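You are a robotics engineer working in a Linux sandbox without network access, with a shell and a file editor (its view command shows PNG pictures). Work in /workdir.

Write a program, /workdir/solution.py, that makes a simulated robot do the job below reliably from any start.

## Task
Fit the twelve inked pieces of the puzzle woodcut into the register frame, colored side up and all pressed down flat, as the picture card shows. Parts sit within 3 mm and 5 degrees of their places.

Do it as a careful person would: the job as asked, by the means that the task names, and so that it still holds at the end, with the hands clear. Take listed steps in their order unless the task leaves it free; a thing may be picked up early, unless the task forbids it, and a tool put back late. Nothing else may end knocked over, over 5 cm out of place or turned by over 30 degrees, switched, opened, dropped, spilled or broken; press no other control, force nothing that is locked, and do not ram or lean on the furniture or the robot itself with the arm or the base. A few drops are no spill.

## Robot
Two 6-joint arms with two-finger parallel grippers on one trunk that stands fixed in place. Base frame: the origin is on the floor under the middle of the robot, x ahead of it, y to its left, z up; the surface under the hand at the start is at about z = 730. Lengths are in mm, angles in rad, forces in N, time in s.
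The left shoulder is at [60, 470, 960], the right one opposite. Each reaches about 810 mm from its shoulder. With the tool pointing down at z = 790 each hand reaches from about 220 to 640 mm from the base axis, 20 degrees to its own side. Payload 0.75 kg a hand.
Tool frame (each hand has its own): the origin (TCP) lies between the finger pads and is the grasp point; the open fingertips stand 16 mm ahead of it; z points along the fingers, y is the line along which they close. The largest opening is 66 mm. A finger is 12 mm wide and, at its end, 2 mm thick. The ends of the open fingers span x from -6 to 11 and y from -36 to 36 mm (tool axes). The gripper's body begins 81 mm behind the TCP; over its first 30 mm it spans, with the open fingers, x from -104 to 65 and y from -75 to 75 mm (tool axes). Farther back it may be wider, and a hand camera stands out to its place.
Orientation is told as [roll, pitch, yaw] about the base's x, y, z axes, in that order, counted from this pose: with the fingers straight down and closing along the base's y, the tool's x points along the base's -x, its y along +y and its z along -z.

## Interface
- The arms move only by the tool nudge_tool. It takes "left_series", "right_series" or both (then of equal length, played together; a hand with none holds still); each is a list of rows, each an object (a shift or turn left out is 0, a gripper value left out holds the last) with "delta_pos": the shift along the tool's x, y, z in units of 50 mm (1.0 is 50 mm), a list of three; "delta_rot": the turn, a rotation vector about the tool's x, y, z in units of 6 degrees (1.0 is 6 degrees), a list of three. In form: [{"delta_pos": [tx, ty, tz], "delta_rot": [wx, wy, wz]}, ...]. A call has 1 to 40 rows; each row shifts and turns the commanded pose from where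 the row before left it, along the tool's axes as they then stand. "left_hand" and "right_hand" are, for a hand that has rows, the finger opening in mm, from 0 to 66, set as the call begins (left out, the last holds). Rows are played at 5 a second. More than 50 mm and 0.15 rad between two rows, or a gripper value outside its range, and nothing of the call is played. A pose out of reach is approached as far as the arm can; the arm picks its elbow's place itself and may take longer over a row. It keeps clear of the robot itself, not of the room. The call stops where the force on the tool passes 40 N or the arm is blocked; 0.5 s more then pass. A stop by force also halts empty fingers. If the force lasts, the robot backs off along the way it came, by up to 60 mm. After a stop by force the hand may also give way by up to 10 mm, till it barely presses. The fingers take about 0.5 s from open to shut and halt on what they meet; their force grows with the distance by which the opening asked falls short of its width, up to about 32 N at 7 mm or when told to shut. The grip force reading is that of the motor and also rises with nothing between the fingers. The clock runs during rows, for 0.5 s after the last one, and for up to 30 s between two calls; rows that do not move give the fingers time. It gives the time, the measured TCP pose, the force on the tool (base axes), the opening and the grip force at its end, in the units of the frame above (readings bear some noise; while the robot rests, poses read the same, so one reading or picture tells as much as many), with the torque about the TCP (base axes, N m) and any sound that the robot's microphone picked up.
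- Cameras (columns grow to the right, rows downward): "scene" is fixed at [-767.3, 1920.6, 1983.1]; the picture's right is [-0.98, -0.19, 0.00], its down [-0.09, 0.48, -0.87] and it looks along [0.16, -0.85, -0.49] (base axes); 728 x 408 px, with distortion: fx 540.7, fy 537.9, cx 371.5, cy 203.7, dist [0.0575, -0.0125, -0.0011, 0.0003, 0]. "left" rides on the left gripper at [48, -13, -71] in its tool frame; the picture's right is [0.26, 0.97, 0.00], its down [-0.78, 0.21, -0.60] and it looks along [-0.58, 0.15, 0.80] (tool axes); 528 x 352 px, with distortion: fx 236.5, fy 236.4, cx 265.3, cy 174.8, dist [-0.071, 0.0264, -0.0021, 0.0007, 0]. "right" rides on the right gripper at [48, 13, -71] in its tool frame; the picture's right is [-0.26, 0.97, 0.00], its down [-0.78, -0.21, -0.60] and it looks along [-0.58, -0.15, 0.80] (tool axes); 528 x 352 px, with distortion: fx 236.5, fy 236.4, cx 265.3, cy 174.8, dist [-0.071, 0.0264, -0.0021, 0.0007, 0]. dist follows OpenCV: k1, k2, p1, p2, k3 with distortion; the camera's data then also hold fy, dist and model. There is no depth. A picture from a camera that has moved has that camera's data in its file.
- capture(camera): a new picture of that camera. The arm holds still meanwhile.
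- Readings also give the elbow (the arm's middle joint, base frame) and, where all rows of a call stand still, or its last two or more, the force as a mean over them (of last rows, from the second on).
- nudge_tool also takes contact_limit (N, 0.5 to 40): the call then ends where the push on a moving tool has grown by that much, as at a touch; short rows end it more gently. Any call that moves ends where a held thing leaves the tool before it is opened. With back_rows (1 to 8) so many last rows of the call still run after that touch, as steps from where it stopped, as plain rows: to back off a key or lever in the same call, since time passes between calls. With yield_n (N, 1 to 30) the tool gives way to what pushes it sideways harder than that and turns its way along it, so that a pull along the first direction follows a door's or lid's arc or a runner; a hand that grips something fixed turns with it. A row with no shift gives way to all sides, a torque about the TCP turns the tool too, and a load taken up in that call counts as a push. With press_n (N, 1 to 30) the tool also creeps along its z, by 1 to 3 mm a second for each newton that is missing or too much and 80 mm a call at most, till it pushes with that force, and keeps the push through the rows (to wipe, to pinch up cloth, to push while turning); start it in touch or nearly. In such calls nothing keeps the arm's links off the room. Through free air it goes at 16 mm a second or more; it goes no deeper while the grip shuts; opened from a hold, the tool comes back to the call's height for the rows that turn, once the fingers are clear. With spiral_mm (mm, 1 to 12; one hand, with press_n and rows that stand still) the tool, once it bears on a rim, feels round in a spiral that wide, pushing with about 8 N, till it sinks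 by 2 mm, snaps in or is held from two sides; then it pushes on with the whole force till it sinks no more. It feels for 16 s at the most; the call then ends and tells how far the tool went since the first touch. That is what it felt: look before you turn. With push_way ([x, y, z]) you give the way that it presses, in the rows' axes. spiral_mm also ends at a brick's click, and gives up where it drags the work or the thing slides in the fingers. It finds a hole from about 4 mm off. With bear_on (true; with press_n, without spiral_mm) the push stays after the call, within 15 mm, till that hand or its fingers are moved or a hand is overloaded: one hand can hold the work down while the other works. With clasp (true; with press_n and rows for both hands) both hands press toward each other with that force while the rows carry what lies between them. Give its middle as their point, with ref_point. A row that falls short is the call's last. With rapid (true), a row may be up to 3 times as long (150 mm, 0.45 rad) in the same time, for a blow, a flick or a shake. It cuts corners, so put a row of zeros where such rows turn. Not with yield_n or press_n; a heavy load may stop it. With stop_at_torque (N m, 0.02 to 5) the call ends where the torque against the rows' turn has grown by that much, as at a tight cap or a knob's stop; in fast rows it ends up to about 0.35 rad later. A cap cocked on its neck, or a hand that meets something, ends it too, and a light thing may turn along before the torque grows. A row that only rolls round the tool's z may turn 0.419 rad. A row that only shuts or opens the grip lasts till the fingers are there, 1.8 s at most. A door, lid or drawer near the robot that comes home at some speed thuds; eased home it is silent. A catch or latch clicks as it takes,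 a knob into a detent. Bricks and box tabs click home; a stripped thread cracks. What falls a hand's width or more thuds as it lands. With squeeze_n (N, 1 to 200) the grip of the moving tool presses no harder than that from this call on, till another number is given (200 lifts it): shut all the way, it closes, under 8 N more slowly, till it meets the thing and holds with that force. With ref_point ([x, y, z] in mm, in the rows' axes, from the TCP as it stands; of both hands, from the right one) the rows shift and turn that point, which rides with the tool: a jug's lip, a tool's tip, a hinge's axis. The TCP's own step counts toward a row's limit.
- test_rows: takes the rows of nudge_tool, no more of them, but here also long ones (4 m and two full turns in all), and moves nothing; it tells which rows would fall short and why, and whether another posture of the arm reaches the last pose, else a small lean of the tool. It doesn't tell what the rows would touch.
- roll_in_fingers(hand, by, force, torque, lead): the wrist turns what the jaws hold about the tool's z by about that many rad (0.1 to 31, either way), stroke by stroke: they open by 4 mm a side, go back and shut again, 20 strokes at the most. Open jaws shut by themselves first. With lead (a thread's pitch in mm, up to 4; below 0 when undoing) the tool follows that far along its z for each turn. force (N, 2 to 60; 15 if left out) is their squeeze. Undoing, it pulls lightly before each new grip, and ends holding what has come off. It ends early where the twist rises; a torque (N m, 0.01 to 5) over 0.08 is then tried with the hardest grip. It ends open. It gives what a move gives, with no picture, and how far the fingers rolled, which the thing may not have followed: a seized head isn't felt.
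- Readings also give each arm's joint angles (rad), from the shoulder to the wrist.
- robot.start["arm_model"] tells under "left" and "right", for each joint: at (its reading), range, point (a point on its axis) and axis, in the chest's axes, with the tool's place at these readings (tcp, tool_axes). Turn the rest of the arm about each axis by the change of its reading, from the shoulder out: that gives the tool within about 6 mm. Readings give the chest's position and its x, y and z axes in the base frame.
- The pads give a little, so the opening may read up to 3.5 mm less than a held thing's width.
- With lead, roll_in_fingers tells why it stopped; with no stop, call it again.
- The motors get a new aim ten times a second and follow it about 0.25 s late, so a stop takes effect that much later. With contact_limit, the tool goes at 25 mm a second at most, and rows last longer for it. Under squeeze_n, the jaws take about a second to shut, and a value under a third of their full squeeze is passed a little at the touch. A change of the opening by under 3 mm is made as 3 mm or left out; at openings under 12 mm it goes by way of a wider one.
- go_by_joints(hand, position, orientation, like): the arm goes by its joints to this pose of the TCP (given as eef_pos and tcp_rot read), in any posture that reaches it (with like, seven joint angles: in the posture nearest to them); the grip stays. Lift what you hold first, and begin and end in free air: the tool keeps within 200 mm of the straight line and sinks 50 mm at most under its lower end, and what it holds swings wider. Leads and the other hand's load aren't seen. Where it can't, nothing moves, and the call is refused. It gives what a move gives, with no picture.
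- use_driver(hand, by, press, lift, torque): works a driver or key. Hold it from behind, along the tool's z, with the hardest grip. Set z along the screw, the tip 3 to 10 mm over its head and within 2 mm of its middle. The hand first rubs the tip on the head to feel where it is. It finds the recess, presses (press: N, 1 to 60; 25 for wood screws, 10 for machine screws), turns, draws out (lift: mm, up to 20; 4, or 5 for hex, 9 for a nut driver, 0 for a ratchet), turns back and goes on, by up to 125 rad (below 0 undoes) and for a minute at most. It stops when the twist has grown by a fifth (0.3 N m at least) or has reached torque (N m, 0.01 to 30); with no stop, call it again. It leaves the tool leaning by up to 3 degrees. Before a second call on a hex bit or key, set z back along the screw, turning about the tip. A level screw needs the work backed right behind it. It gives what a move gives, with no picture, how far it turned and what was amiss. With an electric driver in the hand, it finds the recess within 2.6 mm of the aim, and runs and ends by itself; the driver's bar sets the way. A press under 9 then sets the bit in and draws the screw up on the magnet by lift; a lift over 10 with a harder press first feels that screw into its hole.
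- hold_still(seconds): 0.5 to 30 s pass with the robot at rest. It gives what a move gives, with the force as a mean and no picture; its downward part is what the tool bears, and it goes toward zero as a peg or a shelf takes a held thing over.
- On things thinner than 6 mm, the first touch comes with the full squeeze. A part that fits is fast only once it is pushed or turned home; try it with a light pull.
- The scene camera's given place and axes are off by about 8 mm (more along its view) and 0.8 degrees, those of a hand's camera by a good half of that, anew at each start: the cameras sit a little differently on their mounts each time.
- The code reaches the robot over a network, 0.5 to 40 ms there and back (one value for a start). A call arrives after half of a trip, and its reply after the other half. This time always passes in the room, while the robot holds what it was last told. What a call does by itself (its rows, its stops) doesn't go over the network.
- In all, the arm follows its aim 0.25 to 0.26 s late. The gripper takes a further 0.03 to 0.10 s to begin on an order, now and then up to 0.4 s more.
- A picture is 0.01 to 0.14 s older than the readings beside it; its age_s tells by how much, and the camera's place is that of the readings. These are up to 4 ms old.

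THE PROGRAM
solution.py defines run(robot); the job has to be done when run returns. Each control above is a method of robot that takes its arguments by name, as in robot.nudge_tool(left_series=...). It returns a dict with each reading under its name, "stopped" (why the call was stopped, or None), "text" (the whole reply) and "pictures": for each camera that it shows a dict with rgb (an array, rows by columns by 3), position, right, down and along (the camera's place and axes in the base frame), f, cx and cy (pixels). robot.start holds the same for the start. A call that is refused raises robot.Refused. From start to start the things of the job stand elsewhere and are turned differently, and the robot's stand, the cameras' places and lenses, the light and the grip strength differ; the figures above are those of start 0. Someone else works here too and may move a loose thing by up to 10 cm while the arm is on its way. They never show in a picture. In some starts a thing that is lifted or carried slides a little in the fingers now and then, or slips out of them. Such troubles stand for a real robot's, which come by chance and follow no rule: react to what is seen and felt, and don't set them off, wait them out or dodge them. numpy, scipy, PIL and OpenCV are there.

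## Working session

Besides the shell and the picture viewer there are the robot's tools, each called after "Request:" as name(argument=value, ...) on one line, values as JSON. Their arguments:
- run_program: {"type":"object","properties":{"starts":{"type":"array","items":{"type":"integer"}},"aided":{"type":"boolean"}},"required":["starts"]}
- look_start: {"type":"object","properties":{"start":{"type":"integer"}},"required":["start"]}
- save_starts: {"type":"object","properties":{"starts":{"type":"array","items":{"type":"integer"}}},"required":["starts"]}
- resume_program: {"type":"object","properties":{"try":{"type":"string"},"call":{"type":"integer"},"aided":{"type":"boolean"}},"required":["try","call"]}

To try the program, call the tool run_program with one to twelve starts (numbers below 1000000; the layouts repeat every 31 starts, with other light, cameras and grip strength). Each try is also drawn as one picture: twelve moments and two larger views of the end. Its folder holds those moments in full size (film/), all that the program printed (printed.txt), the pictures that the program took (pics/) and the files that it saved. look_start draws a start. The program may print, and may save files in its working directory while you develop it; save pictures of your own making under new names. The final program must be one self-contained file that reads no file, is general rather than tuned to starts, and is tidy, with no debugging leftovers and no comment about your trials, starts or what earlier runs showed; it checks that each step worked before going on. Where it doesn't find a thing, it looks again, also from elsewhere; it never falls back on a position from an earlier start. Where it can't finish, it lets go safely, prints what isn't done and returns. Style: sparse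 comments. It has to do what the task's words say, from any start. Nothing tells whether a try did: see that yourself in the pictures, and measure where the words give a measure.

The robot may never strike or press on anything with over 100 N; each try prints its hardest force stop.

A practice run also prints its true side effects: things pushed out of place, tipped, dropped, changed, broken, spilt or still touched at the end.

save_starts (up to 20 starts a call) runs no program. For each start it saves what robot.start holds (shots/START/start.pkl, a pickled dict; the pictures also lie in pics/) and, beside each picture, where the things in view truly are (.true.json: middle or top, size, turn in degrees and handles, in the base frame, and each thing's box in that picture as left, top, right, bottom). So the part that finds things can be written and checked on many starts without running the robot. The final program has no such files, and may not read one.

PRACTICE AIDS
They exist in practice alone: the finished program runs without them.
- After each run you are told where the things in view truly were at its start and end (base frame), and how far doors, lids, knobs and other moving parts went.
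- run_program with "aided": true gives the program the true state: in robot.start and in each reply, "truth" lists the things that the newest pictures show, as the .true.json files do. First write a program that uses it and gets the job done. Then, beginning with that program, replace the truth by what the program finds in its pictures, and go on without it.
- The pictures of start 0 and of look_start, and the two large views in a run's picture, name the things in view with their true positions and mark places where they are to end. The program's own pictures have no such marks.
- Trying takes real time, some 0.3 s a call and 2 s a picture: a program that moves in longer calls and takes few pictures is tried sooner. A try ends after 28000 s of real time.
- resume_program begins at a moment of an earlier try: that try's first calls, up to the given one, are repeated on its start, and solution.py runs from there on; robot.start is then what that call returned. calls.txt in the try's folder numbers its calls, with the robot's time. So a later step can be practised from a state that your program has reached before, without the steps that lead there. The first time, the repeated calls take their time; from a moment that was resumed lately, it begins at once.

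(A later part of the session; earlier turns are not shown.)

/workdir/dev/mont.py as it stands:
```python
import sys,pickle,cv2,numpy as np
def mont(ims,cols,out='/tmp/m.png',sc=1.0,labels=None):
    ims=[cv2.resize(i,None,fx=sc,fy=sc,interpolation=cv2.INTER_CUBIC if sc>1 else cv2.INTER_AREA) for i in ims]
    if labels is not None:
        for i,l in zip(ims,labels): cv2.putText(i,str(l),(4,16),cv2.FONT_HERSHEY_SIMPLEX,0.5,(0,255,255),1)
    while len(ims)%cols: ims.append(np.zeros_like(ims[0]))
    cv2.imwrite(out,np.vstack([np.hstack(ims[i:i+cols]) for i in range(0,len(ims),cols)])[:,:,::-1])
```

Request:
run_program(starts=[1,2,3,4], aided=true)

```text
start 1: the program ran to its end; ended at 44 s after 52 calls; force stops 0; side effects: none; picture: runs/006_start1/film.png
truly, at the start (base frame, mm): grey woodcut piece middle [299.0, -1.0, 739.0], turned -105.0 degrees; blue woodcut piece middle [542.0, 77.0, 739.0], turned -99.0 degrees; teal woodcut piece middle [579.0, -129.0, 739.0], turned -148.0 degrees; green woodcut piece middle [335.0, -242.0, 739.0], turned 92.0 degrees; brown woodcut piece middle [543.0, -346.0, 739.0], turned -63.0 degrees; yellow woodcut piece middle [517.0, 274.0, 739.0], turned -8.0 degrees; white woodcut piece middle [427.0, -322.0, 739.0], turned 165.0 degrees; pink woodcut piece middle [450.0, -226.0, 739.0], turned -48.0 degrees; red woodcut piece middle [595.0, 278.0, 739.0], turned -90.0 degrees; black woodcut piece middle [283.0, -160.0, 739.0], turned 93.0 degrees; purple woodcut piece middle [378.0, 151.0, 739.0], turned 24.0 degrees; orange woodcut piece middle [395.0, 315.0, 739.0], turned -93.0 degrees; roller spindle middle [380.0, 750.0, 846.0], turned -90.0 degrees; scrap tray middle [350.0, 460.0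, 745.0], turned -90.0 degrees; roller handle middle [560.0, 640.0, 752.0], turned -90.0 degrees; knurled end nut middle [550.0, 560.0, 738.0], turned -90.0 degrees
truly, at the end (base frame, mm): grey woodcut piece middle [299.0, -1.0, 739.0], turned -105.0 degrees; blue woodcut piece middle [542.0, 77.0, 739.0], turned -99.0 degrees; teal woodcut piece middle [579.0, -129.0, 739.0], turned -148.0 degrees; green woodcut piece middle [335.0, -242.0, 739.0], turned 92.0 degrees; brown woodcut piece middle [543.0, -346.0, 739.0], turned -63.0 degrees; yellow woodcut piece middle [517.0, 274.0, 739.0], turned -8.0 degrees; white woodcut piece middle [427.0, -322.0, 739.0], turned 165.0 degrees; pink woodcut piece middle [450.0, -226.0, 739.0], turned -48.0 degrees; red woodcut piece middle [595.0, 278.0, 739.0], turned -90.0 degrees; black woodcut piece middle [283.0, -160.0, 739.0], turned 93.0 degrees; purple woodcut piece middle [378.0, 151.0, 739.0], turned 24.0 degrees; orange woodcut piece middle [395.0, 315.0, 739.0], turned -93.0 degrees; scrap tray middle [350.0, 460.0, 745.0], turned -90.0 degrees; knurled end nut middle [550.0, 560.0, 738.0], turned -90.0 degrees; roller handle middle [560.0, 640.0, 752.0], turned -90.0 degrees; roller spindle middle [380.0, 750.0, 846.0], turned -90.0 degrees
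43.9

start 2: the program ran to its end; ended at 43 s after 52 calls; force stops 0; side effects: none; picture: runs/006_start2/film.png
truly, at the start (base frame, mm): grey woodcut piece middle [586.0, 78.0, 739.0], turned 58.0 degrees; blue woodcut piece middle [336.0, 180.0, 739.0], turned -15.0 degrees; teal woodcut piece middle [594.0, -176.0, 739.0], turned 169.0 degrees; green woodcut piece middle [304.0, 47.0, 739.0], turned -110.0 degrees; brown woodcut piece middle [563.0, -51.0, 739.0], turned 167.0 degrees; yellow woodcut piece middle [481.0, 412.0, 739.0], turned -127.0 degrees; white woodcut piece middle [392.0, -141.0, 739.0], turned 146.0 degrees; pink woodcut piece middle [352.0, -278.0, 739.0], turned 61.0 degrees; red woodcut piece middle [597.0, 319.0, 739.0], turned -26.0 degrees; black woodcut piece middle [484.0, -207.0, 739.0], turned 140.0 degrees; purple woodcut piece middle [320.0, 313.0, 739.0], turned 0.0 degrees; orange woodcut piece middle [549.0, 219.0, 739.0], turned 44.0 degrees
truly, at the end (base frame, mm): blue woodcut piece middle [336.0, 180.0, 739.0], turned -15.0 degrees; teal woodcut piece middle [594.0, -176.0, 739.0], turned 169.0 degrees; green woodcut piece middle [304.0, 47.0, 739.0], turned -110.0 degrees; brown woodcut piece middle [563.0, -51.0, 739.0], turned 167.0 degrees; yellow woodcut piece middle [481.0, 412.0, 739.0], turned -127.0 degrees; white woodcut piece middle [392.0, -141.0, 739.0], turned 146.0 degrees; pink woodcut piece middle [352.0, -278.0, 739.0], turned 61.0 degrees; red woodcut piece middle [597.0, 319.0, 739.0], turned -26.0 degrees; black woodcut piece middle [484.0, -207.0, 739.0], turned 140.0 degrees; purple woodcut piece middle [320.0, 313.0, 739.0], turned 0.0 degrees; orange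 woodcut piece middle [549.0, 219.0, 739.0], turned 44.0 degrees; scrap tray middle [350.0, 560.0, 745.0], turned -90.0 degrees; knurled end nut middle [550.0, 660.0, 738.0], turned -90.0 degrees
43.2

start 3: the program ran to its end; ended at 47 s after 52 calls; force stops 0; side effects: none; picture: runs/006_start3/film.png
truly, at the start (base frame, mm): grey woodcut piece middle [473.0, 137.0, 739.0], turned -139.0 degrees; blue woodcut piece middle [337.0, 325.0, 739.0], turned 87.0 degrees; teal woodcut piece middle [560.0, -59.0, 739.0], turned 159.0 degrees; green woodcut piece middle [376.0, -310.0, 739.0], turned -168.0 degrees; brown woodcut piece middle [405.0, -228.0, 739.0], turned 7.0 degrees; yellow woodcut piece middle [355.0, 172.0, 739.0], turned 80.0 degrees; white woodcut piece middle [433.0, -155.0, 739.0], turned 73.0 degrees; pink woodcut piece middle [490.0, -333.0, 739.0], turned -71.0 degrees; red woodcut piece middle [564.0, 93.0, 739.0], turned -168.0 degrees; black woodcut piece middle [309.0, -128.0, 739.0], turned 169.0 degrees; purple woodcut piece middle [248.0, 48.0, 739.0], turned -65.0 degrees; orange woodcut piece middle [466.0, 309.0, 739.0], turned -149.0 degrees; picture card middle [779.0, -55.0, 863.0], turned -96.0 degrees
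truly, at the end (base frame, mm): grey woodcut piece middle [473.0, 137.0, 739.0], turned -139.0 degrees; blue woodcut piece middle [337.0, 325.0, 739.0], turned 87.0 degrees; green woodcut piece middle [376.0, -310.0, 739.0], turned -168.0 degrees; brown woodcut piece middle [405.0, -228.0, 739.0], turned 7.0 degrees; yellow woodcut piece middle [355.0, 172.0, 739.0], turned 80.0 degrees; white woodcut piece middle [433.0, -155.0, 739.0], turned 73.0 degrees; pink woodcut piece middle [490.0, -333.0, 739.0], turned -71.0 degrees; red woodcut piece middle [564.0, 93.0, 739.0], turned -168.0 degrees; black woodcut piece middle [309.0, -128.0, 739.0], turned 169.0 degrees; purple woodcut piece middle [248.0, 48.0, 739.0], turned -65.0 degrees; orange woodcut piece middle [466.0, 309.0, 739.0], turned -149.0 degrees; scrap tray middle [350.0, 510.0, 745.0], turned -90.0 degrees; knurled end nut middle [550.0, 610.0, 738.0], turned -90.0 degrees; roller handle middle [560.0, 690.0, 752.0], turned -90.0 degrees
46.9

start 4: the program ran to its end; ended at 45 s after 52 calls; force stops 0; side effects: none; picture: runs/006_start4/film.png
truly, at the start (base frame, mm): grey woodcut piece middle [345.0, 51.0, 739.0], turned 61.0 degrees; blue woodcut piece middle [609.0, -51.0, 739.0], turned 100.0 degrees; teal woodcut piece middle [594.0, -204.0, 739.0], turned 94.0 degrees; green woodcut piece middle [352.0, -231.0, 739.0], turned 16.0 degrees; brown woodcut piece middle [449.0, -350.0, 739.0], turned -49.0 degrees; yellow woodcut piece middle [539.0, 189.0, 739.0], turned -93.0 degrees; white woodcut piece middle [335.0, -110.0, 739.0], turned 77.0 degrees; pink woodcut piece middle [539.0, -339.0, 739.0], turned 19.0 degrees; red woodcut piece middle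 [617.0, 157.0, 739.0], turned 158.0 degrees; black woodcut piece middle [341.0, -384.0, 739.0], turned 80.0 degrees; purple woodcut piece middle [380.0, 234.0, 739.0], turned -72.0 degrees; orange woodcut piece middle [333.0, 359.0, 739.0], turned -25.0 degrees
truly, at the end (base frame, mm): grey woodcut piece middle [345.0, 51.0, 739.0], turned 61.0 degrees; blue woodcut piece middle [609.0, -51.0, 739.0], turned 100.0 degrees; teal woodcut piece middle [594.0, -204.0, 739.0], turned 94.0 degrees; green woodcut piece middle [352.0, -231.0, 739.0], turned 16.0 degrees; brown woodcut piece middle [449.0, -350.0, 739.0], turned -49.0 degrees; white woodcut piece middle [335.0, -110.0, 739.0], turned 77.0 degrees; pink woodcut piece middle [539.0, -339.0, 739.0], turned 19.0 degrees; red woodcut piece middle [617.0, 157.0, 739.0], turned 158.0 degrees; black woodcut piece middle [341.0, -384.0, 739.0], turned 80.0 degrees; purple woodcut piece middle [380.0, 234.0, 739.0], turned -72.0 degrees; orange woodcut piece middle [333.0, 359.0, 739.0], turned -25.0 degrees; scrap tray middle [400.0, 510.0, 745.0], turned -90.0 degrees
44.6
```

```bash
cd /workdir; ls -la --time-style=full-iso runs/006_start*/log.pkl; cat > /tmp/a.py <<'E'
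import sys; sys.path.insert(0,'dev')
from mont import *
L=[e for e in pickle.load(open('runs/006_start3/log.pkl','rb')) if e['kind']=='pic']
ix=[0,2,4,6,14,12,10,8,1,3,5,7,15,13,11,9]
mont([L[i]['pic']['rgb'].copy() for i in ix],4,labels=ix,sc=0.75)
E
python3 /tmp/a.py
```

```text
-rw-r--r-- 1 agent agent 17972653 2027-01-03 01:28:53.905234324 +0000 runs/006_start1/log.pkl
-rw-r--r-- 1 agent agent 17971496 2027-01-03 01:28:53.397234347 +0000 runs/006_start2/log.pkl
-rw-r--r-- 1 agent agent 17972394 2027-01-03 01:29:01.485233983 +0000 runs/006_start3/log.pkl
-rw-r--r-- 1 agent agent 17969737 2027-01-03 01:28:57.329234170 +0000 runs/006_start4/log.pkl
```

View /tmp/m.png

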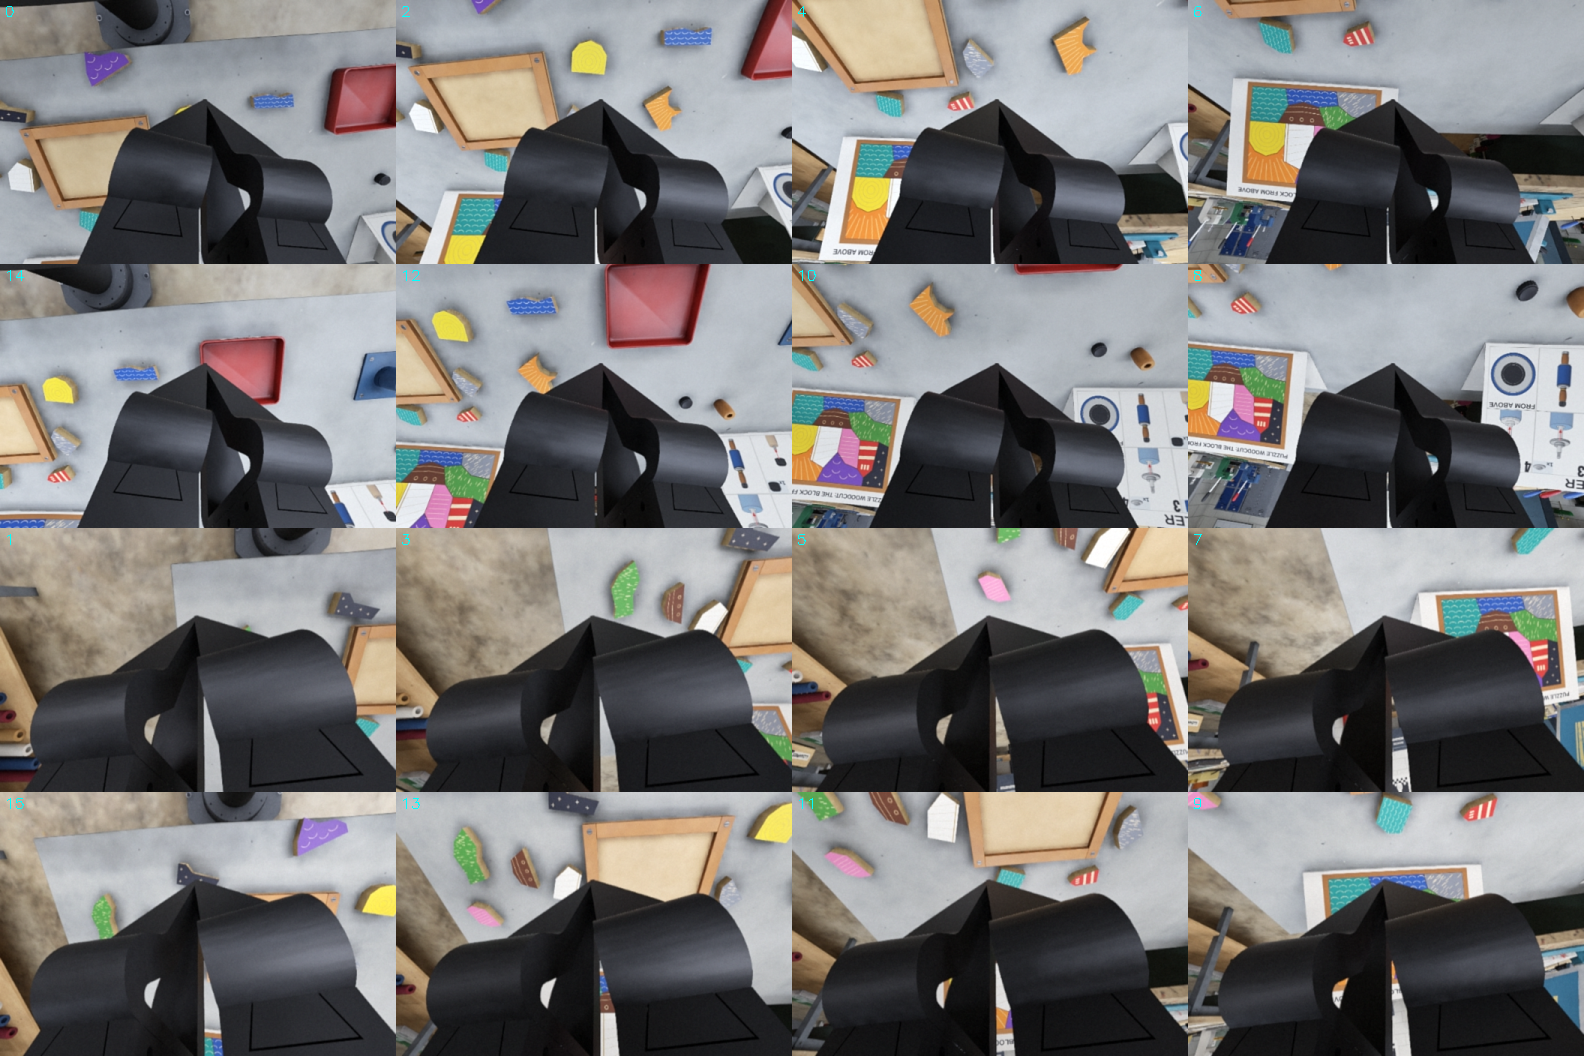

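Request:
run_program(starts=[5,6,7,8,9,11,13,15,16,17,18,19], aided=true)

```text
start 5: the program ran to its end; ended at 41 s after 52 calls; force stops 0; side effects: none; picture: runs/007_start5/film.png
truly, at the start (base frame, mm): grey woodcut piece middle [538.0, 381.0, 739.0], turned -114.0 degrees; blue woodcut piece middle [460.0, 312.0, 739.0], turned 116.0 degrees; teal woodcut piece middle [547.0, -108.0, 739.0], turned -89.0 degrees; green woodcut piece middle [582.0, -269.0, 739.0], turned -146.0 degrees; brown woodcut piece middle [431.0, -299.0, 739.0], turned 25.0 degrees; yellow woodcut piece middle [355.0, 79.0, 739.0], turned 2.0 degrees; white woodcut piece middle [468.0, -208.0, 739.0], turned 164.0 degrees; pink woodcut piece middle [319.0, -240.0, 739.0], turned 148.0 degrees; red woodcut piece middle [542.0, 469.0, 739.0], turned -99.0 degrees; black woodcut piece middle [369.0, -112.0, 739.0], turned -165.0 degrees; purple woodcut piece middle [574.0, 248.0, 739.0], turned -81.0 degrees; orange woodcut piece middle [721.0, 335.0, 739.0], turned -110.0 degrees
truly, at the end (base frame, mm): grey woodcut piece middle [538.0, 381.0, 739.0], turned -114.0 degrees; blue woodcut piece middle [460.0, 312.0, 739.0], turned 116.0 degrees; teal woodcut piece middle [547.0, -108.0, 739.0], turned -89.0 degrees; green woodcut piece middle [582.0, -269.0, 739.0], turned -146.0 degrees; brown woodcut piece middle [431.0, -299.0, 739.0], turned 25.0 degrees; yellow woodcut piece middle [355.0, 79.0, 739.0], turned 2.0 degrees; white woodcut piece middle [468.0, -208.0, 739.0], turned 164.0 degrees; pink woodcut piece middle [319.0, -240.0, 739.0], turned 148.0 degrees; red woodcut piece middle [542.0, 469.0, 739.0], turned -99.0 degrees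; black woodcut piece middle [369.0, -112.0, 739.0], turned -165.0 degrees; orange woodcut piece middle [721.0, 335.0, 739.0], turned -110.0 degrees; scrap tray middle [400.0, 610.0, 745.0], turned -90.0 degrees
41.1

start 6: the program ran to its end; ended at 42 s after 52 calls; force stops 0; side effects: none; picture: runs/007_start6/film.png
truly, at the start (base frame, mm): grey woodcut piece middle [707.0, 301.0, 739.0], turned 98.0 degrees; blue woodcut piece middle [292.0, 197.0, 739.0], turned 65.0 degrees; teal woodcut piece middle [514.0, -154.0, 739.0], turned -35.0 degrees; green woodcut piece middle [354.0, -273.0, 739.0], turned -43.0 degrees; brown woodcut piece middle [465.0, -319.0, 739.0], turned 123.0 degrees; yellow woodcut piece middle [352.0, 32.0, 739.0], turned -126.0 degrees; white woodcut piece middle [414.0, -152.0, 739.0], turned 1.0 degrees; pink woodcut piece middle [557.0, -335.0, 739.0], turned 19.0 degrees; red woodcut piece middle [594.0, -33.0, 739.0], turned 2.0 degrees; black woodcut piece middle [675.0, -261.0, 739.0], turned -164.0 degrees; purple woodcut piece middle [376.0, 323.0, 739.0], turned -149.0 degrees; orange woodcut piece middle [440.0, 221.0, 739.0], turned -29.0 degrees
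truly, at the end (base frame, mm): grey woodcut piece middle [707.0, 301.0, 739.0], turned 98.0 degrees; blue woodcut piece middle [292.0, 197.0, 739.0], turned 65.0 degrees; teal woodcut piece middle [514.0, -154.0, 739.0], turned -35.0 degrees; green woodcut piece middle [354.0, -273.0, 739.0], turned -43.0 degrees; brown woodcut piece middle [465.0, -319.0, 739.0], turned 123.0 degrees; yellow woodcut piece middle [352.0, 32.0, 739.0], turned -126.0 degrees; white woodcut piece middle [414.0, -152.0, 739.0], turned 1.0 degrees; pink woodcut piece middle [557.0, -335.0, 739.0], turned 19.0 degrees; black woodcut piece middle [675.0, -261.0, 739.0], turned -164.0 degrees; purple woodcut piece middle [376.0, 323.0, 739.0], turned -149.0 degrees; orange woodcut piece middle [440.0, 221.0, 739.0], turned -29.0 degrees; scrap tray middle [400.0, 510.0, 745.0], turned -90.0 degrees; knurled end nut middle [600.0, 610.0, 738.0], turned -90.0 degrees
42.1

start 7: the program ran to its end; ended at 43 s after 52 calls; force stops 0; side effects: none; picture: runs/007_start7/film.png
truly, at the start (base frame, mm): grey woodcut piece middle [434.0, 401.0, 739.0], turned -152.0 degrees; blue woodcut piece middle [582.0, 185.0, 739.0], turned 122.0 degrees; teal woodcut piece middle [430.0, -141.0, 739.0], turned 168.0 degrees; green woodcut piece middle [585.0, 40.0, 739.0], turned 103.0 degrees; brown woodcut piece middle [298.0, -79.0, 739.0], turned -58.0 degrees; yellow woodcut piece middle [284.0, 302.0, 739.0], turned -121.0 degrees; white woodcut piece middle [370.0, -235.0, 739.0], turned -63.0 degrees; pink woodcut piece middle [635.0, -194.0, 739.0], turned -169.0 degrees; red woodcut piece middle [303.0, 143.0, 739.0], turned -125.0 degrees; black woodcut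 piece middle [554.0, -169.0, 739.0], turned -171.0 degrees; purple woodcut piece middle [575.0, 454.0, 739.0], turned 142.0 degrees; orange woodcut piece middle [447.0, 276.0, 739.0], turned -160.0 degrees
truly, at the end (base frame, mm): grey woodcut piece middle [434.0, 401.0, 739.0], turned -152.0 degrees; blue woodcut piece middle [582.0, 185.0, 739.0], turned 122.0 degrees; teal woodcut piece middle [430.0, -141.0, 739.0], turned 168.0 degrees; green woodcut piece middle [585.0, 40.0, 739.0], turned 103.0 degrees; brown woodcut piece middle [298.0, -79.0, 739.0], turned -58.0 degrees; yellow woodcut piece middle [284.0, 302.0, 739.0], turned -121.0 degrees; white woodcut piece middle [370.0, -235.0, 739.0], turned -63.0 degrees; pink woodcut piece middle [635.0, -194.0, 739.0], turned -169.0 degrees; red woodcut piece middle [303.0, 143.0, 739.0], turned -125.0 degrees; purple woodcut piece middle [575.0, 454.0, 739.0], turned 142.0 degrees; orange woodcut piece middle [447.0, 276.0, 739.0], turned -160.0 degrees; scrap tray middle [350.0, 560.0, 745.0], turned -90.0 degrees; knurled end nut middle [550.0, 660.0, 738.0], turned -90.0 degrees
43.0

start 8: the program ran to its end; ended at 42 s after 52 calls; force stops 0; side effects: none; picture: runs/007_start8/film.png
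truly, at the start (base frame, mm): grey woodcut piece middle [367.0, 310.0, 739.0], turned -112.0 degrees; blue woodcut piece middle [427.0, 193.0, 739.0], turned 16.0 degrees; teal woodcut piece middle [601.0, -218.0, 739.0], turned -32.0 degrees; green woodcut piece middle [350.0, -104.0, 739.0], turned 73.0 degrees; brown woodcut piece middle [613.0, -30.0, 739.0], turned -163.0 degrees; yellow woodcut piece middle [328.0, 112.0, 739.0], turned -83.0 degrees; white woodcut piece middle [357.0, 35.0, 739.0], turned -71.0 degrees; pink woodcut piece middle [619.0, 86.0, 739.0], turned 21.0 degrees; red woodcut piece middle [540.0, 175.0, 739.0], turned 100.0 degrees; black woodcut piece middle [552.0, -319.0, 739.0], turned -143.0 degrees; purple woodcut piece middle [463.0, 321.0, 739.0], turned 147.0 degrees; orange woodcut piece middle [652.0, 316.0, 739.0], turned 81.0 degrees
truly, at the end (base frame, mm): grey woodcut piece middle [367.0, 310.0, 739.0], turned -112.0 degrees; blue woodcut piece middle [427.0, 193.0, 739.0], turned 16.0 degrees; teal woodcut piece middle [601.0, -218.0, 739.0], turned -32.0 degrees; green woodcut piece middle [350.0, -104.0, 739.0], turned 73.0 degrees; brown woodcut piece middle [613.0, -30.0, 739.0], turned -163.0 degrees; yellow woodcut piece middle [328.0, 112.0, 739.0], turned -83.0 degrees; white woodcut piece middle [357.0, 35.0, 739.0], turned -71.0 degrees; pink woodcut piece middle [619.0, 86.0, 739.0], turned 21.0 degrees; red woodcut piece middle [540.0, 175.0, 739.0], turned 100.0 degrees; black woodcut piece middle [552.0, -319.0, 739.0], turned -143.0 degrees; purple woodcut piece middle [463.0, 321.0, 739.0], turned 147.0 degrees; orange woodcut piece middle [652.0, 316.0, 739.0], turned 81.0 degrees; scrap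 tray middle [400.0, 510.0, 745.0], turned -90.0 degrees
42.2

start 9: the program ran to its end; ended at 41 s after 52 calls; force stops 0; side effects: none; picture: runs/007_start9/film.png
truly, at the start (base frame, mm): grey woodcut piece middle [571.0, 356.0, 739.0], turned 39.0 degrees; blue woodcut piece middle [418.0, 270.0, 739.0], turned -159.0 degrees; teal woodcut piece middle [493.0, -258.0, 739.0], turned -51.0 degrees; green woodcut piece middle [661.0, -297.0, 739.0], turned -89.0 degrees; brown woodcut piece middle [252.0, -40.0, 739.0], turned 96.0 degrees; yellow woodcut piece middle [365.0, 177.0, 739.0], turned 115.0 degrees; white woodcut piece middle [370.0, -307.0, 739.0], turned -1.0 degrees; pink woodcut piece middle [473.0, -404.0, 739.0], turned -40.0 degrees; red woodcut piece middle [604.0, 57.0, 739.0], turned 21.0 degrees; black woodcut piece middle [318.0, -204.0, 739.0], turned 147.0 degrees; purple woodcut piece middle [324.0, -98.0, 739.0], turned 125.0 degrees; orange woodcut piece middle [518.0, 197.0, 739.0], turned -120.0 degrees
truly, at the end (base frame, mm): grey woodcut piece middle [571.0, 356.0, 739.0], turned 39.0 degrees; blue woodcut piece middle [418.0, 270.0, 739.0], turned -159.0 degrees; teal woodcut piece middle [493.0, -258.0, 739.0], turned -51.0 degrees; green woodcut piece middle [661.0, -297.0, 739.0], turned -89.0 degrees; brown woodcut piece middle [252.0, -40.0, 739.0], turned 96.0 degrees; yellow woodcut piece middle [365.0, 177.0, 739.0], turned 115.0 degrees; white woodcut piece middle [370.0, -307.0, 739.0], turned -1.0 degrees; pink woodcut piece middle [473.0, -404.0, 739.0], turned -40.0 degrees; red woodcut piece middle [604.0, 57.0, 739.0], turned 21.0 degrees; black woodcut piece middle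 [318.0, -204.0, 739.0], turned 147.0 degrees; purple woodcut piece middle [324.0, -98.0, 739.0], turned 125.0 degrees; orange woodcut piece middle [518.0, 197.0, 739.0], turned -120.0 degrees; scrap tray middle [350.0, 460.0, 745.0], turned -90.0 degrees; knurled end nut middle [550.0, 560.0, 738.0], turned -90.0 degrees; roller handle middle [560.0, 640.0, 752.0], turned -90.0 degrees; roller spindle middle [380.0, 750.0, 846.0], turned -90.0 degrees
41.4

start 11: the program ran to its end; ended at 44 s after 52 calls; force stops 0; side effects: none; picture: runs/007_start11/film.png
truly, at the start (base frame, mm): grey woodcut piece middle [429.0, 449.0, 739.0], turned -39.0 degrees; blue woodcut piece middle [296.0, 147.0, 739.0], turned -49.0 degrees; teal woodcut piece middle [564.0, -166.0, 739.0], turned -115.0 degrees; green woodcut piece middle [563.0, 3.0, 739.0], turned -149.0 degrees; brown woodcut piece middle [480.0, -143.0, 739.0], turned -119.0 degrees; yellow woodcut piece middle [306.0, 28.0, 739.0], turned -50.0 degrees; white woodcut piece middle [379.0, -156.0, 739.0], turned 68.0 degrees; pink woodcut piece middle [527.0, -269.0, 739.0], turned -36.0 degrees; red woodcut piece middle [298.0, 361.0, 739.0], turned -98.0 degrees; black woodcut piece middle [380.0, -49.0, 739.0], turned 91.0 degrees; purple woodcut piece middle [278.0, 241.0, 739.0], turned 103.0 degrees; orange woodcut piece middle [544.0, 286.0, 739.0], turned 73.0 degrees
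truly, at the end (base frame, mm): grey woodcut piece middle [429.0, 449.0, 739.0], turned -39.0 degrees; blue woodcut piece middle [296.0, 147.0, 739.0], turned -49.0 degrees; teal woodcut piece middle [564.0, -166.0, 739.0], turned -115.0 degrees; green woodcut piece middle [563.0, 3.0, 739.0], turned -149.0 degrees; brown woodcut piece middle [480.0, -143.0, 739.0], turned -119.0 degrees; yellow woodcut piece middle [306.0, 28.0, 739.0], turned -50.0 degrees; white woodcut piece middle [379.0, -156.0, 739.0], turned 68.0 degrees; pink woodcut piece middle [527.0, -269.0, 739.0], turned -36.0 degrees; red woodcut piece middle [298.0, 361.0, 739.0], turned -98.0 degrees; black woodcut piece middle [380.0, -49.0, 739.0], turned 91.0 degrees; purple woodcut piece middle [278.0, 241.0, 739.0], turned 103.0 degrees; orange woodcut piece middle [544.0, 286.0, 739.0], turned 73.0 degrees; scrap tray middle [350.0, 610.0, 745.0], turned -90.0 degrees
43.7

start 13: the program ran to its end; ended at 41 s after 52 calls; force stops 0; side effects: none; picture: runs/007_start13/film.png
truly, at the start (base frame, mm): grey woodcut piece middle [588.0, 261.0, 739.0], turned 121.0 degrees; blue woodcut piece middle [613.0, -34.0, 739.0], turned -21.0 degrees; teal woodcut piece middle [625.0, -129.0, 739.0], turned 35.0 degrees; green woodcut piece middle [322.0, -216.0, 739.0], turned 66.0 degrees; brown woodcut piece middle [417.0, -231.0, 739.0], turned 42.0 degrees; yellow woodcut piece middle [496.0, 182.0, 739.0], turned -91.0 degrees; white woodcut piece middle [341.0, -70.0, 739.0], turned -42.0 degrees; pink woodcut piece middle [489.0, -369.0, 739.0], turned -77.0 degrees; red woodcut piece middle [641.0, 105.0, 739.0], turned -174.0 degrees; black woodcut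 piece middle [583.0, -293.0, 739.0], turned 132.0 degrees; purple woodcut piece middle [469.0, 373.0, 739.0], turned 43.0 degrees; orange woodcut piece middle [413.0, 189.0, 739.0], turned -74.0 degrees
truly, at the end (base frame, mm): grey woodcut piece middle [588.0, 261.0, 739.0], turned 121.0 degrees; blue woodcut piece middle [613.0, -34.0, 739.0], turned -21.0 degrees; teal woodcut piece middle [625.0, -129.0, 739.0], turned 35.0 degrees; green woodcut piece middle [322.0, -216.0, 739.0], turned 66.0 degrees; brown woodcut piece middle [417.0, -231.0, 739.0], turned 42.0 degrees; yellow woodcut piece middle [496.0, 182.0, 739.0], turned -91.0 degrees; white woodcut piece middle [341.0, -70.0, 739.0], turned -42.0 degrees; pink woodcut piece middle [489.0, -369.0, 739.0], turned -77.0 degrees; red woodcut piece middle [641.0, 105.0, 739.0], turned -174.0 degrees; black woodcut piece middle [583.0, -293.0, 739.0], turned 132.0 degrees; purple woodcut piece middle [469.0, 373.0, 739.0], turned 43.0 degrees; orange woodcut piece middle [413.0, 189.0, 739.0], turned -74.0 degrees; scrap tray middle [400.0, 510.0, 745.0], turned -90.0 degrees; knurled end nut middle [600.0, 610.0, 738.0], turned -90.0 degrees
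40.6

start 15: the program ran to its end; ended at 44 s after 52 calls; force stops 0; side effects: none; picture: runs/007_start15/film.png
truly, at the start (base frame, mm): grey woodcut piece middle [465.0, 413.0, 739.0], turned 102.0 degrees; blue woodcut piece middle [380.0, 226.0, 739.0], turned -163.0 degrees; teal woodcut piece middle [486.0, -150.0, 739.0], turned -127.0 degrees; green woodcut piece middle [311.0, -89.0, 739.0], turned -12.0 degrees; brown woodcut piece middle [636.0, -220.0, 739.0], turned 139.0 degrees; yellow woodcut piece middle [394.0, 319.0, 739.0], turned 118.0 degrees; white woodcut piece middle [526.0, -60.0, 739.0], turned -10.0 degrees; pink woodcut piece middle [455.0, -238.0, 739.0], turned 93.0 degrees; red woodcut piece middle [558.0, 188.0, 739.0], turned -41.0 degrees; black woodcut piece middle [294.0, 14.0, 739.0], turned -34.0 degrees; purple woodcut piece middle [324.0, 462.0, 739.0], turned -95.0 degrees; orange woodcut piece middle [558.0, 378.0, 739.0], turned -121.0 degrees; picture card middle [743.0, 136.0, 863.0], turned -89.0 degrees
truly, at the end (base frame, mm): grey woodcut piece middle [465.0, 413.0, 739.0], turned 102.0 degrees; blue woodcut piece middle [380.0, 226.0, 739.0], turned -163.0 degrees; teal woodcut piece middle [486.0, -150.0, 739.0], turned -127.0 degrees; green woodcut piece middle [311.0, -89.0, 739.0], turned -12.0 degrees; brown woodcut piece middle [636.0, -220.0, 739.0], turned 139.0 degrees; yellow woodcut piece middle [394.0, 319.0, 739.0], turned 118.0 degrees; pink woodcut piece middle [455.0, -238.0, 739.0], turned 93.0 degrees; red woodcut piece middle [558.0, 188.0, 739.0], turned -41.0 degrees; black woodcut piece middle [294.0, 14.0, 739.0], turned -34.0 degrees; purple woodcut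 piece middle [324.0, 462.0, 739.0], turned -95.0 degrees; orange woodcut piece middle [558.0, 378.0, 739.0], turned -121.0 degrees; scrap tray middle [350.0, 610.0, 745.0], turned -90.0 degrees
44.2

start 16: the program ran to its end; ended at 45 s after 52 calls; force stops 0; side effects: none; picture: runs/007_start16/film.png
truly, at the start (base frame, mm): grey woodcut piece middle [540.0, 217.0, 739.0], turned -94.0 degrees; blue woodcut piece middle [443.0, 91.0, 739.0], turned -74.0 degrees; teal woodcut piece middle [385.0, -333.0, 739.0], turned 168.0 degrees; green woodcut piece middle [302.0, -217.0, 739.0], turned 174.0 degrees; brown woodcut piece middle [401.0, -207.0, 739.0], turned -117.0 degrees; yellow woodcut piece middle [541.0, 56.0, 739.0], turned 136.0 degrees; white woodcut piece middle [301.0, -380.0, 739.0], turned -49.0 degrees; pink woodcut piece middle [504.0, -332.0, 739.0], turned -43.0 degrees; red woodcut piece middle [554.0, -44.0, 739.0], turned 71.0 degrees; black woodcut piece middle [617.0, -149.0, 739.0], turned -23.0 degrees; purple woodcut piece middle [294.0, -106.0, 739.0], turned -37.0 degrees; orange woodcut piece middle [337.0, 220.0, 739.0], turned 122.0 degrees
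truly, at the end (base frame, mm): grey woodcut piece middle [540.0, 217.0, 739.0], turned -94.0 degrees; blue woodcut piece middle [443.0, 91.0, 739.0], turned -74.0 degrees; teal woodcut piece middle [385.0, -333.0, 739.0], turned 168.0 degrees; green woodcut piece middle [302.0, -217.0, 739.0], turned 174.0 degrees; brown woodcut piece middle [401.0, -207.0, 739.0], turned -117.0 degrees; yellow woodcut piece middle [541.0, 56.0, 739.0], turned 136.0 degrees; white woodcut piece middle [301.0, -380.0, 739.0], turned -49.0 degrees; pink woodcut piece middle [504.0, -332.0, 739.0], turned -43.0 degrees; red woodcut piece middle [554.0, -44.0, 739.0], turned 71.0 degrees; black woodcut piece middle [617.0, -149.0, 739.0], turned -23.0 degrees; purple woodcut piece middle [294.0, -106.0, 739.0], turned -37.0 degrees; orange woodcut piece middle [337.0, 220.0, 739.0], turned 122.0 degrees; scrap tray middle [350.0, 460.0, 745.0], turned -90.0 degrees; knurled end nut middle [550.0, 560.0, 738.0], turned -90.0 degrees; roller handle middle [560.0, 640.0, 752.0], turned -90.0 degrees
44.8

start 17: the program ran to its end; ended at 43 s after 52 calls; force stops 0; side effects: none; picture: runs/007_start17/film.png
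truly, at the start (base frame, mm): grey woodcut piece middle [611.0, 263.0, 739.0], turned 40.0 degrees; blue woodcut piece middle [372.0, 331.0, 739.0], turned 177.0 degrees; teal woodcut piece middle [606.0, 78.0, 739.0], turned -147.0 degrees; green woodcut piece middle [360.0, 50.0, 739.0], turned -63.0 degrees; brown woodcut piece middle [364.0, -41.0, 739.0], turned -173.0 degrees; yellow woodcut piece middle [339.0, 255.0, 739.0], turned -23.0 degrees; white woodcut piece middle [325.0, -163.0, 739.0], turned 158.0 degrees; pink woodcut piece middle [465.0, -135.0, 739.0], turned -62.0 degrees; red woodcut piece middle [543.0, 342.0, 739.0], turned 102.0 degrees; black woodcut piece middle [345.0, 135.0, 739.0], turned 100.0 degrees; purple woodcut piece middle [589.0, 490.0, 739.0], turned 2.0 degrees; orange woodcut piece middle [427.0, 527.0, 739.0], turned -55.0 degrees
truly, at the end (base frame, mm): grey woodcut piece middle [611.0, 263.0, 739.0], turned 40.0 degrees; blue woodcut piece middle [372.0, 331.0, 739.0], turned 177.0 degrees; teal woodcut piece middle [606.0, 78.0, 739.0], turned -147.0 degrees; green woodcut piece middle [360.0, 50.0, 739.0], turned -63.0 degrees; brown woodcut piece middle [364.0, -41.0, 739.0], turned -173.0 degrees; yellow woodcut piece middle [339.0, 255.0, 739.0], turned -23.0 degrees; white woodcut piece middle [325.0, -163.0, 739.0], turned 158.0 degrees; pink woodcut piece middle [465.0, -135.0, 739.0], turned -62.0 degrees; red woodcut piece middle [543.0, 342.0, 739.0], turned 102.0 degrees; black woodcut piece middle [345.0, 135.0, 739.0], turned 100.0 degrees; purple woodcut piece middle [589.0, 490.0, 739.0], turned 2.0 degrees; orange woodcut piece middle [427.0, 527.0, 739.0], turned -55.0 degrees; scrap tray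 middle [400.0, 710.0, 745.0], turned -90.0 degrees
43.3

start 18: the program ran to its end; ended at 44 s after 52 calls; force stops 0; side effects: none; picture: runs/007_start18/film.png
truly, at the start (base frame, mm): grey woodcut piece middle [385.0, 93.0, 739.0], turned 15.0 degrees; blue woodcut piece middle [414.0, 282.0, 739.0], turned 15.0 degrees; teal woodcut piece middle [577.0, -198.0, 739.0], turned 132.0 degrees; green woodcut piece middle [391.0, -133.0, 739.0], turned -47.0 degrees; brown woodcut piece middle [493.0, -190.0, 739.0], turned -106.0 degrees; yellow woodcut piece middle [575.0, 259.0, 739.0], turned -58.0 degrees; white woodcut piece middle [428.0, -286.0, 739.0], turned -140.0 degrees; pink woodcut piece middle [686.0, -210.0, 739.0], turned -4.0 degrees; red woodcut piece middle [472.0, 399.0, 739.0], turned 17.0 degrees; black woodcut piece middle [404.0, -11.0, 739.0], turned -83.0 degrees; purple woodcut piece middle [679.0, 142.0, 739.0], turned -148.0 degrees; orange woodcut piece middle [638.0, 389.0, 739.0], turned -34.0 degrees
truly, at the end (base frame, mm): grey woodcut piece middle [385.0, 93.0, 739.0], turned 15.0 degrees; blue woodcut piece middle [414.0, 282.0, 739.0], turned 15.0 degrees; teal woodcut piece middle [577.0, -198.0, 739.0], turned 132.0 degrees; green woodcut piece middle [391.0, -133.0, 739.0], turned -47.0 degrees; brown woodcut piece middle [493.0, -190.0, 739.0], turned -106.0 degrees; yellow woodcut piece middle [575.0, 259.0, 739.0], turned -58.0 degrees; white woodcut piece middle [428.0, -286.0, 739.0], turned -140.0 degrees; pink woodcut piece middle [686.0, -210.0, 739.0], turned -4.0 degrees; red woodcut piece middle [472.0, 399.0, 739.0], turned 17.0 degrees; black woodcut piece middle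 [404.0, -11.0, 739.0], turned -83.0 degrees; purple woodcut piece middle [679.0, 142.0, 739.0], turned -148.0 degrees; orange woodcut piece middle [638.0, 389.0, 739.0], turned -34.0 degrees; scrap tray middle [450.0, 560.0, 745.0], turned -90.0 degrees
43.6

start 19: the program ran to its end; ended at 43 s after 52 calls; force stops 0; side effects: none; picture: runs/007_start19/film.png
truly, at the start (base frame, mm): grey woodcut piece middle [363.0, 92.0, 739.0], turned -52.0 degrees; blue woodcut piece middle [323.0, -144.0, 739.0], turned 104.0 degrees; teal woodcut piece middle [572.0, -31.0, 739.0], turned 164.0 degrees; green woodcut piece middle [312.0, -268.0, 739.0], turned -150.0 degrees; brown woodcut piece middle [506.0, -348.0, 739.0], turned -10.0 degrees; yellow woodcut piece middle [528.0, 211.0, 739.0], turned -173.0 degrees; white woodcut piece middle [559.0, -132.0, 739.0], turned -139.0 degrees; pink woodcut piece middle [404.0, -341.0, 739.0], turned 0.0 degrees; red woodcut piece middle [476.0, 127.0, 739.0], turned -178.0 degrees; black woodcut piece middle [591.0, -251.0, 739.0], turned -160.0 degrees; purple woodcut piece middle [603.0, 111.0, 739.0], turned 97.0 degrees; orange woodcut piece middle [637.0, 221.0, 739.0], turned -10.0 degrees
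truly, at the end (base frame, mm): grey woodcut piece middle [363.0, 92.0, 739.0], turned -52.0 degrees; blue woodcut piece middle [323.0, -144.0, 739.0], turned 104.0 degrees; teal woodcut piece middle [572.0, -31.0, 739.0], turned 164.0 degrees; green woodcut piece middle [312.0, -268.0, 739.0], turned -150.0 degrees; brown woodcut piece middle [506.0, -348.0, 739.0], turned -10.0 degrees; yellow woodcut piece middle [528.0, 211.0, 739.0], turned -173.0 degrees; white woodcut piece middle [559.0, -132.0, 739.0], turned -139.0 degrees; pink woodcut piece middle [404.0, -341.0, 739.0], turned 0.0 degrees; red woodcut piece middle [476.0, 127.0, 739.0], turned -178.0 degrees; black woodcut piece middle [591.0, -251.0, 739.0], turned -160.0 degrees; purple woodcut piece middle [603.0, 111.0, 739.0], turned 97.0 degrees; orange woodcut piece middle [637.0, 221.0, 739.0], turned -10.0 degrees; scrap tray middle [350.0, 460.0, 745.0], turned -90.0 degrees; roller spindle middle [380.0, 750.0, 846.0], turned -90.0 degrees
43.3
```

```bash
cd /workdir; cat > dev/data.py <<'E'
import glob,pickle,numpy as np
RUNS={int(f.split('start')[1].split('/')[0]):f for f in sorted(glob.glob('/workdir/runs/00[67]_start*/log.pkl'))}
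def load(s):
    L=[e for e in pickle.load(open(RUNS[s],'rb')) if e['kind']=='pic']
    tr={t['name'].split()[0]:t for e in L for t in e['truth'] or []}
    return L,tr
E
cat > /tmp/a.py <<'E'
import sys; sys.path.insert(0,'dev')
from data import *
from mont import *
L,tr=load(3);print(L[2]['truth'][:2],L[2]['pic'].keys(),L[2]['pic'].get('age_s'))
ims=[];lb=[]
for s in sorted(RUNS):
    L,tr=load(s)
    for i in (2,13): ims.append(L[i]['pic']['rgb'][:200].copy());lb.append(s)
mont(ims,4,labels=lb,sc=0.75)
E
python3 /tmp/a.py
```

```text
[{'name': 'grey woodcut piece', 'centre': [473.0, 137.0, 739.0], 'size': [55.0, 37.0, 18.0], 'yaw': -139.0, 'tilt': 0, 'foot_top_z': [730.0, 748.0]}, {'name': 'blue woodcut piece', 'centre': [337.0, 325.0, 739.0], 'size': [77.0, 23.0, 18.0], 'yaw': 87.0, 'tilt': 0, 'foot_top_z': [730.0, 748.0]}] dict_keys(['position', 'right', 'down', 'along', 'f', 'cx', 'cy', 'fy', 'dist', 'model', 'age_s', 'rgb']) 0.036
```

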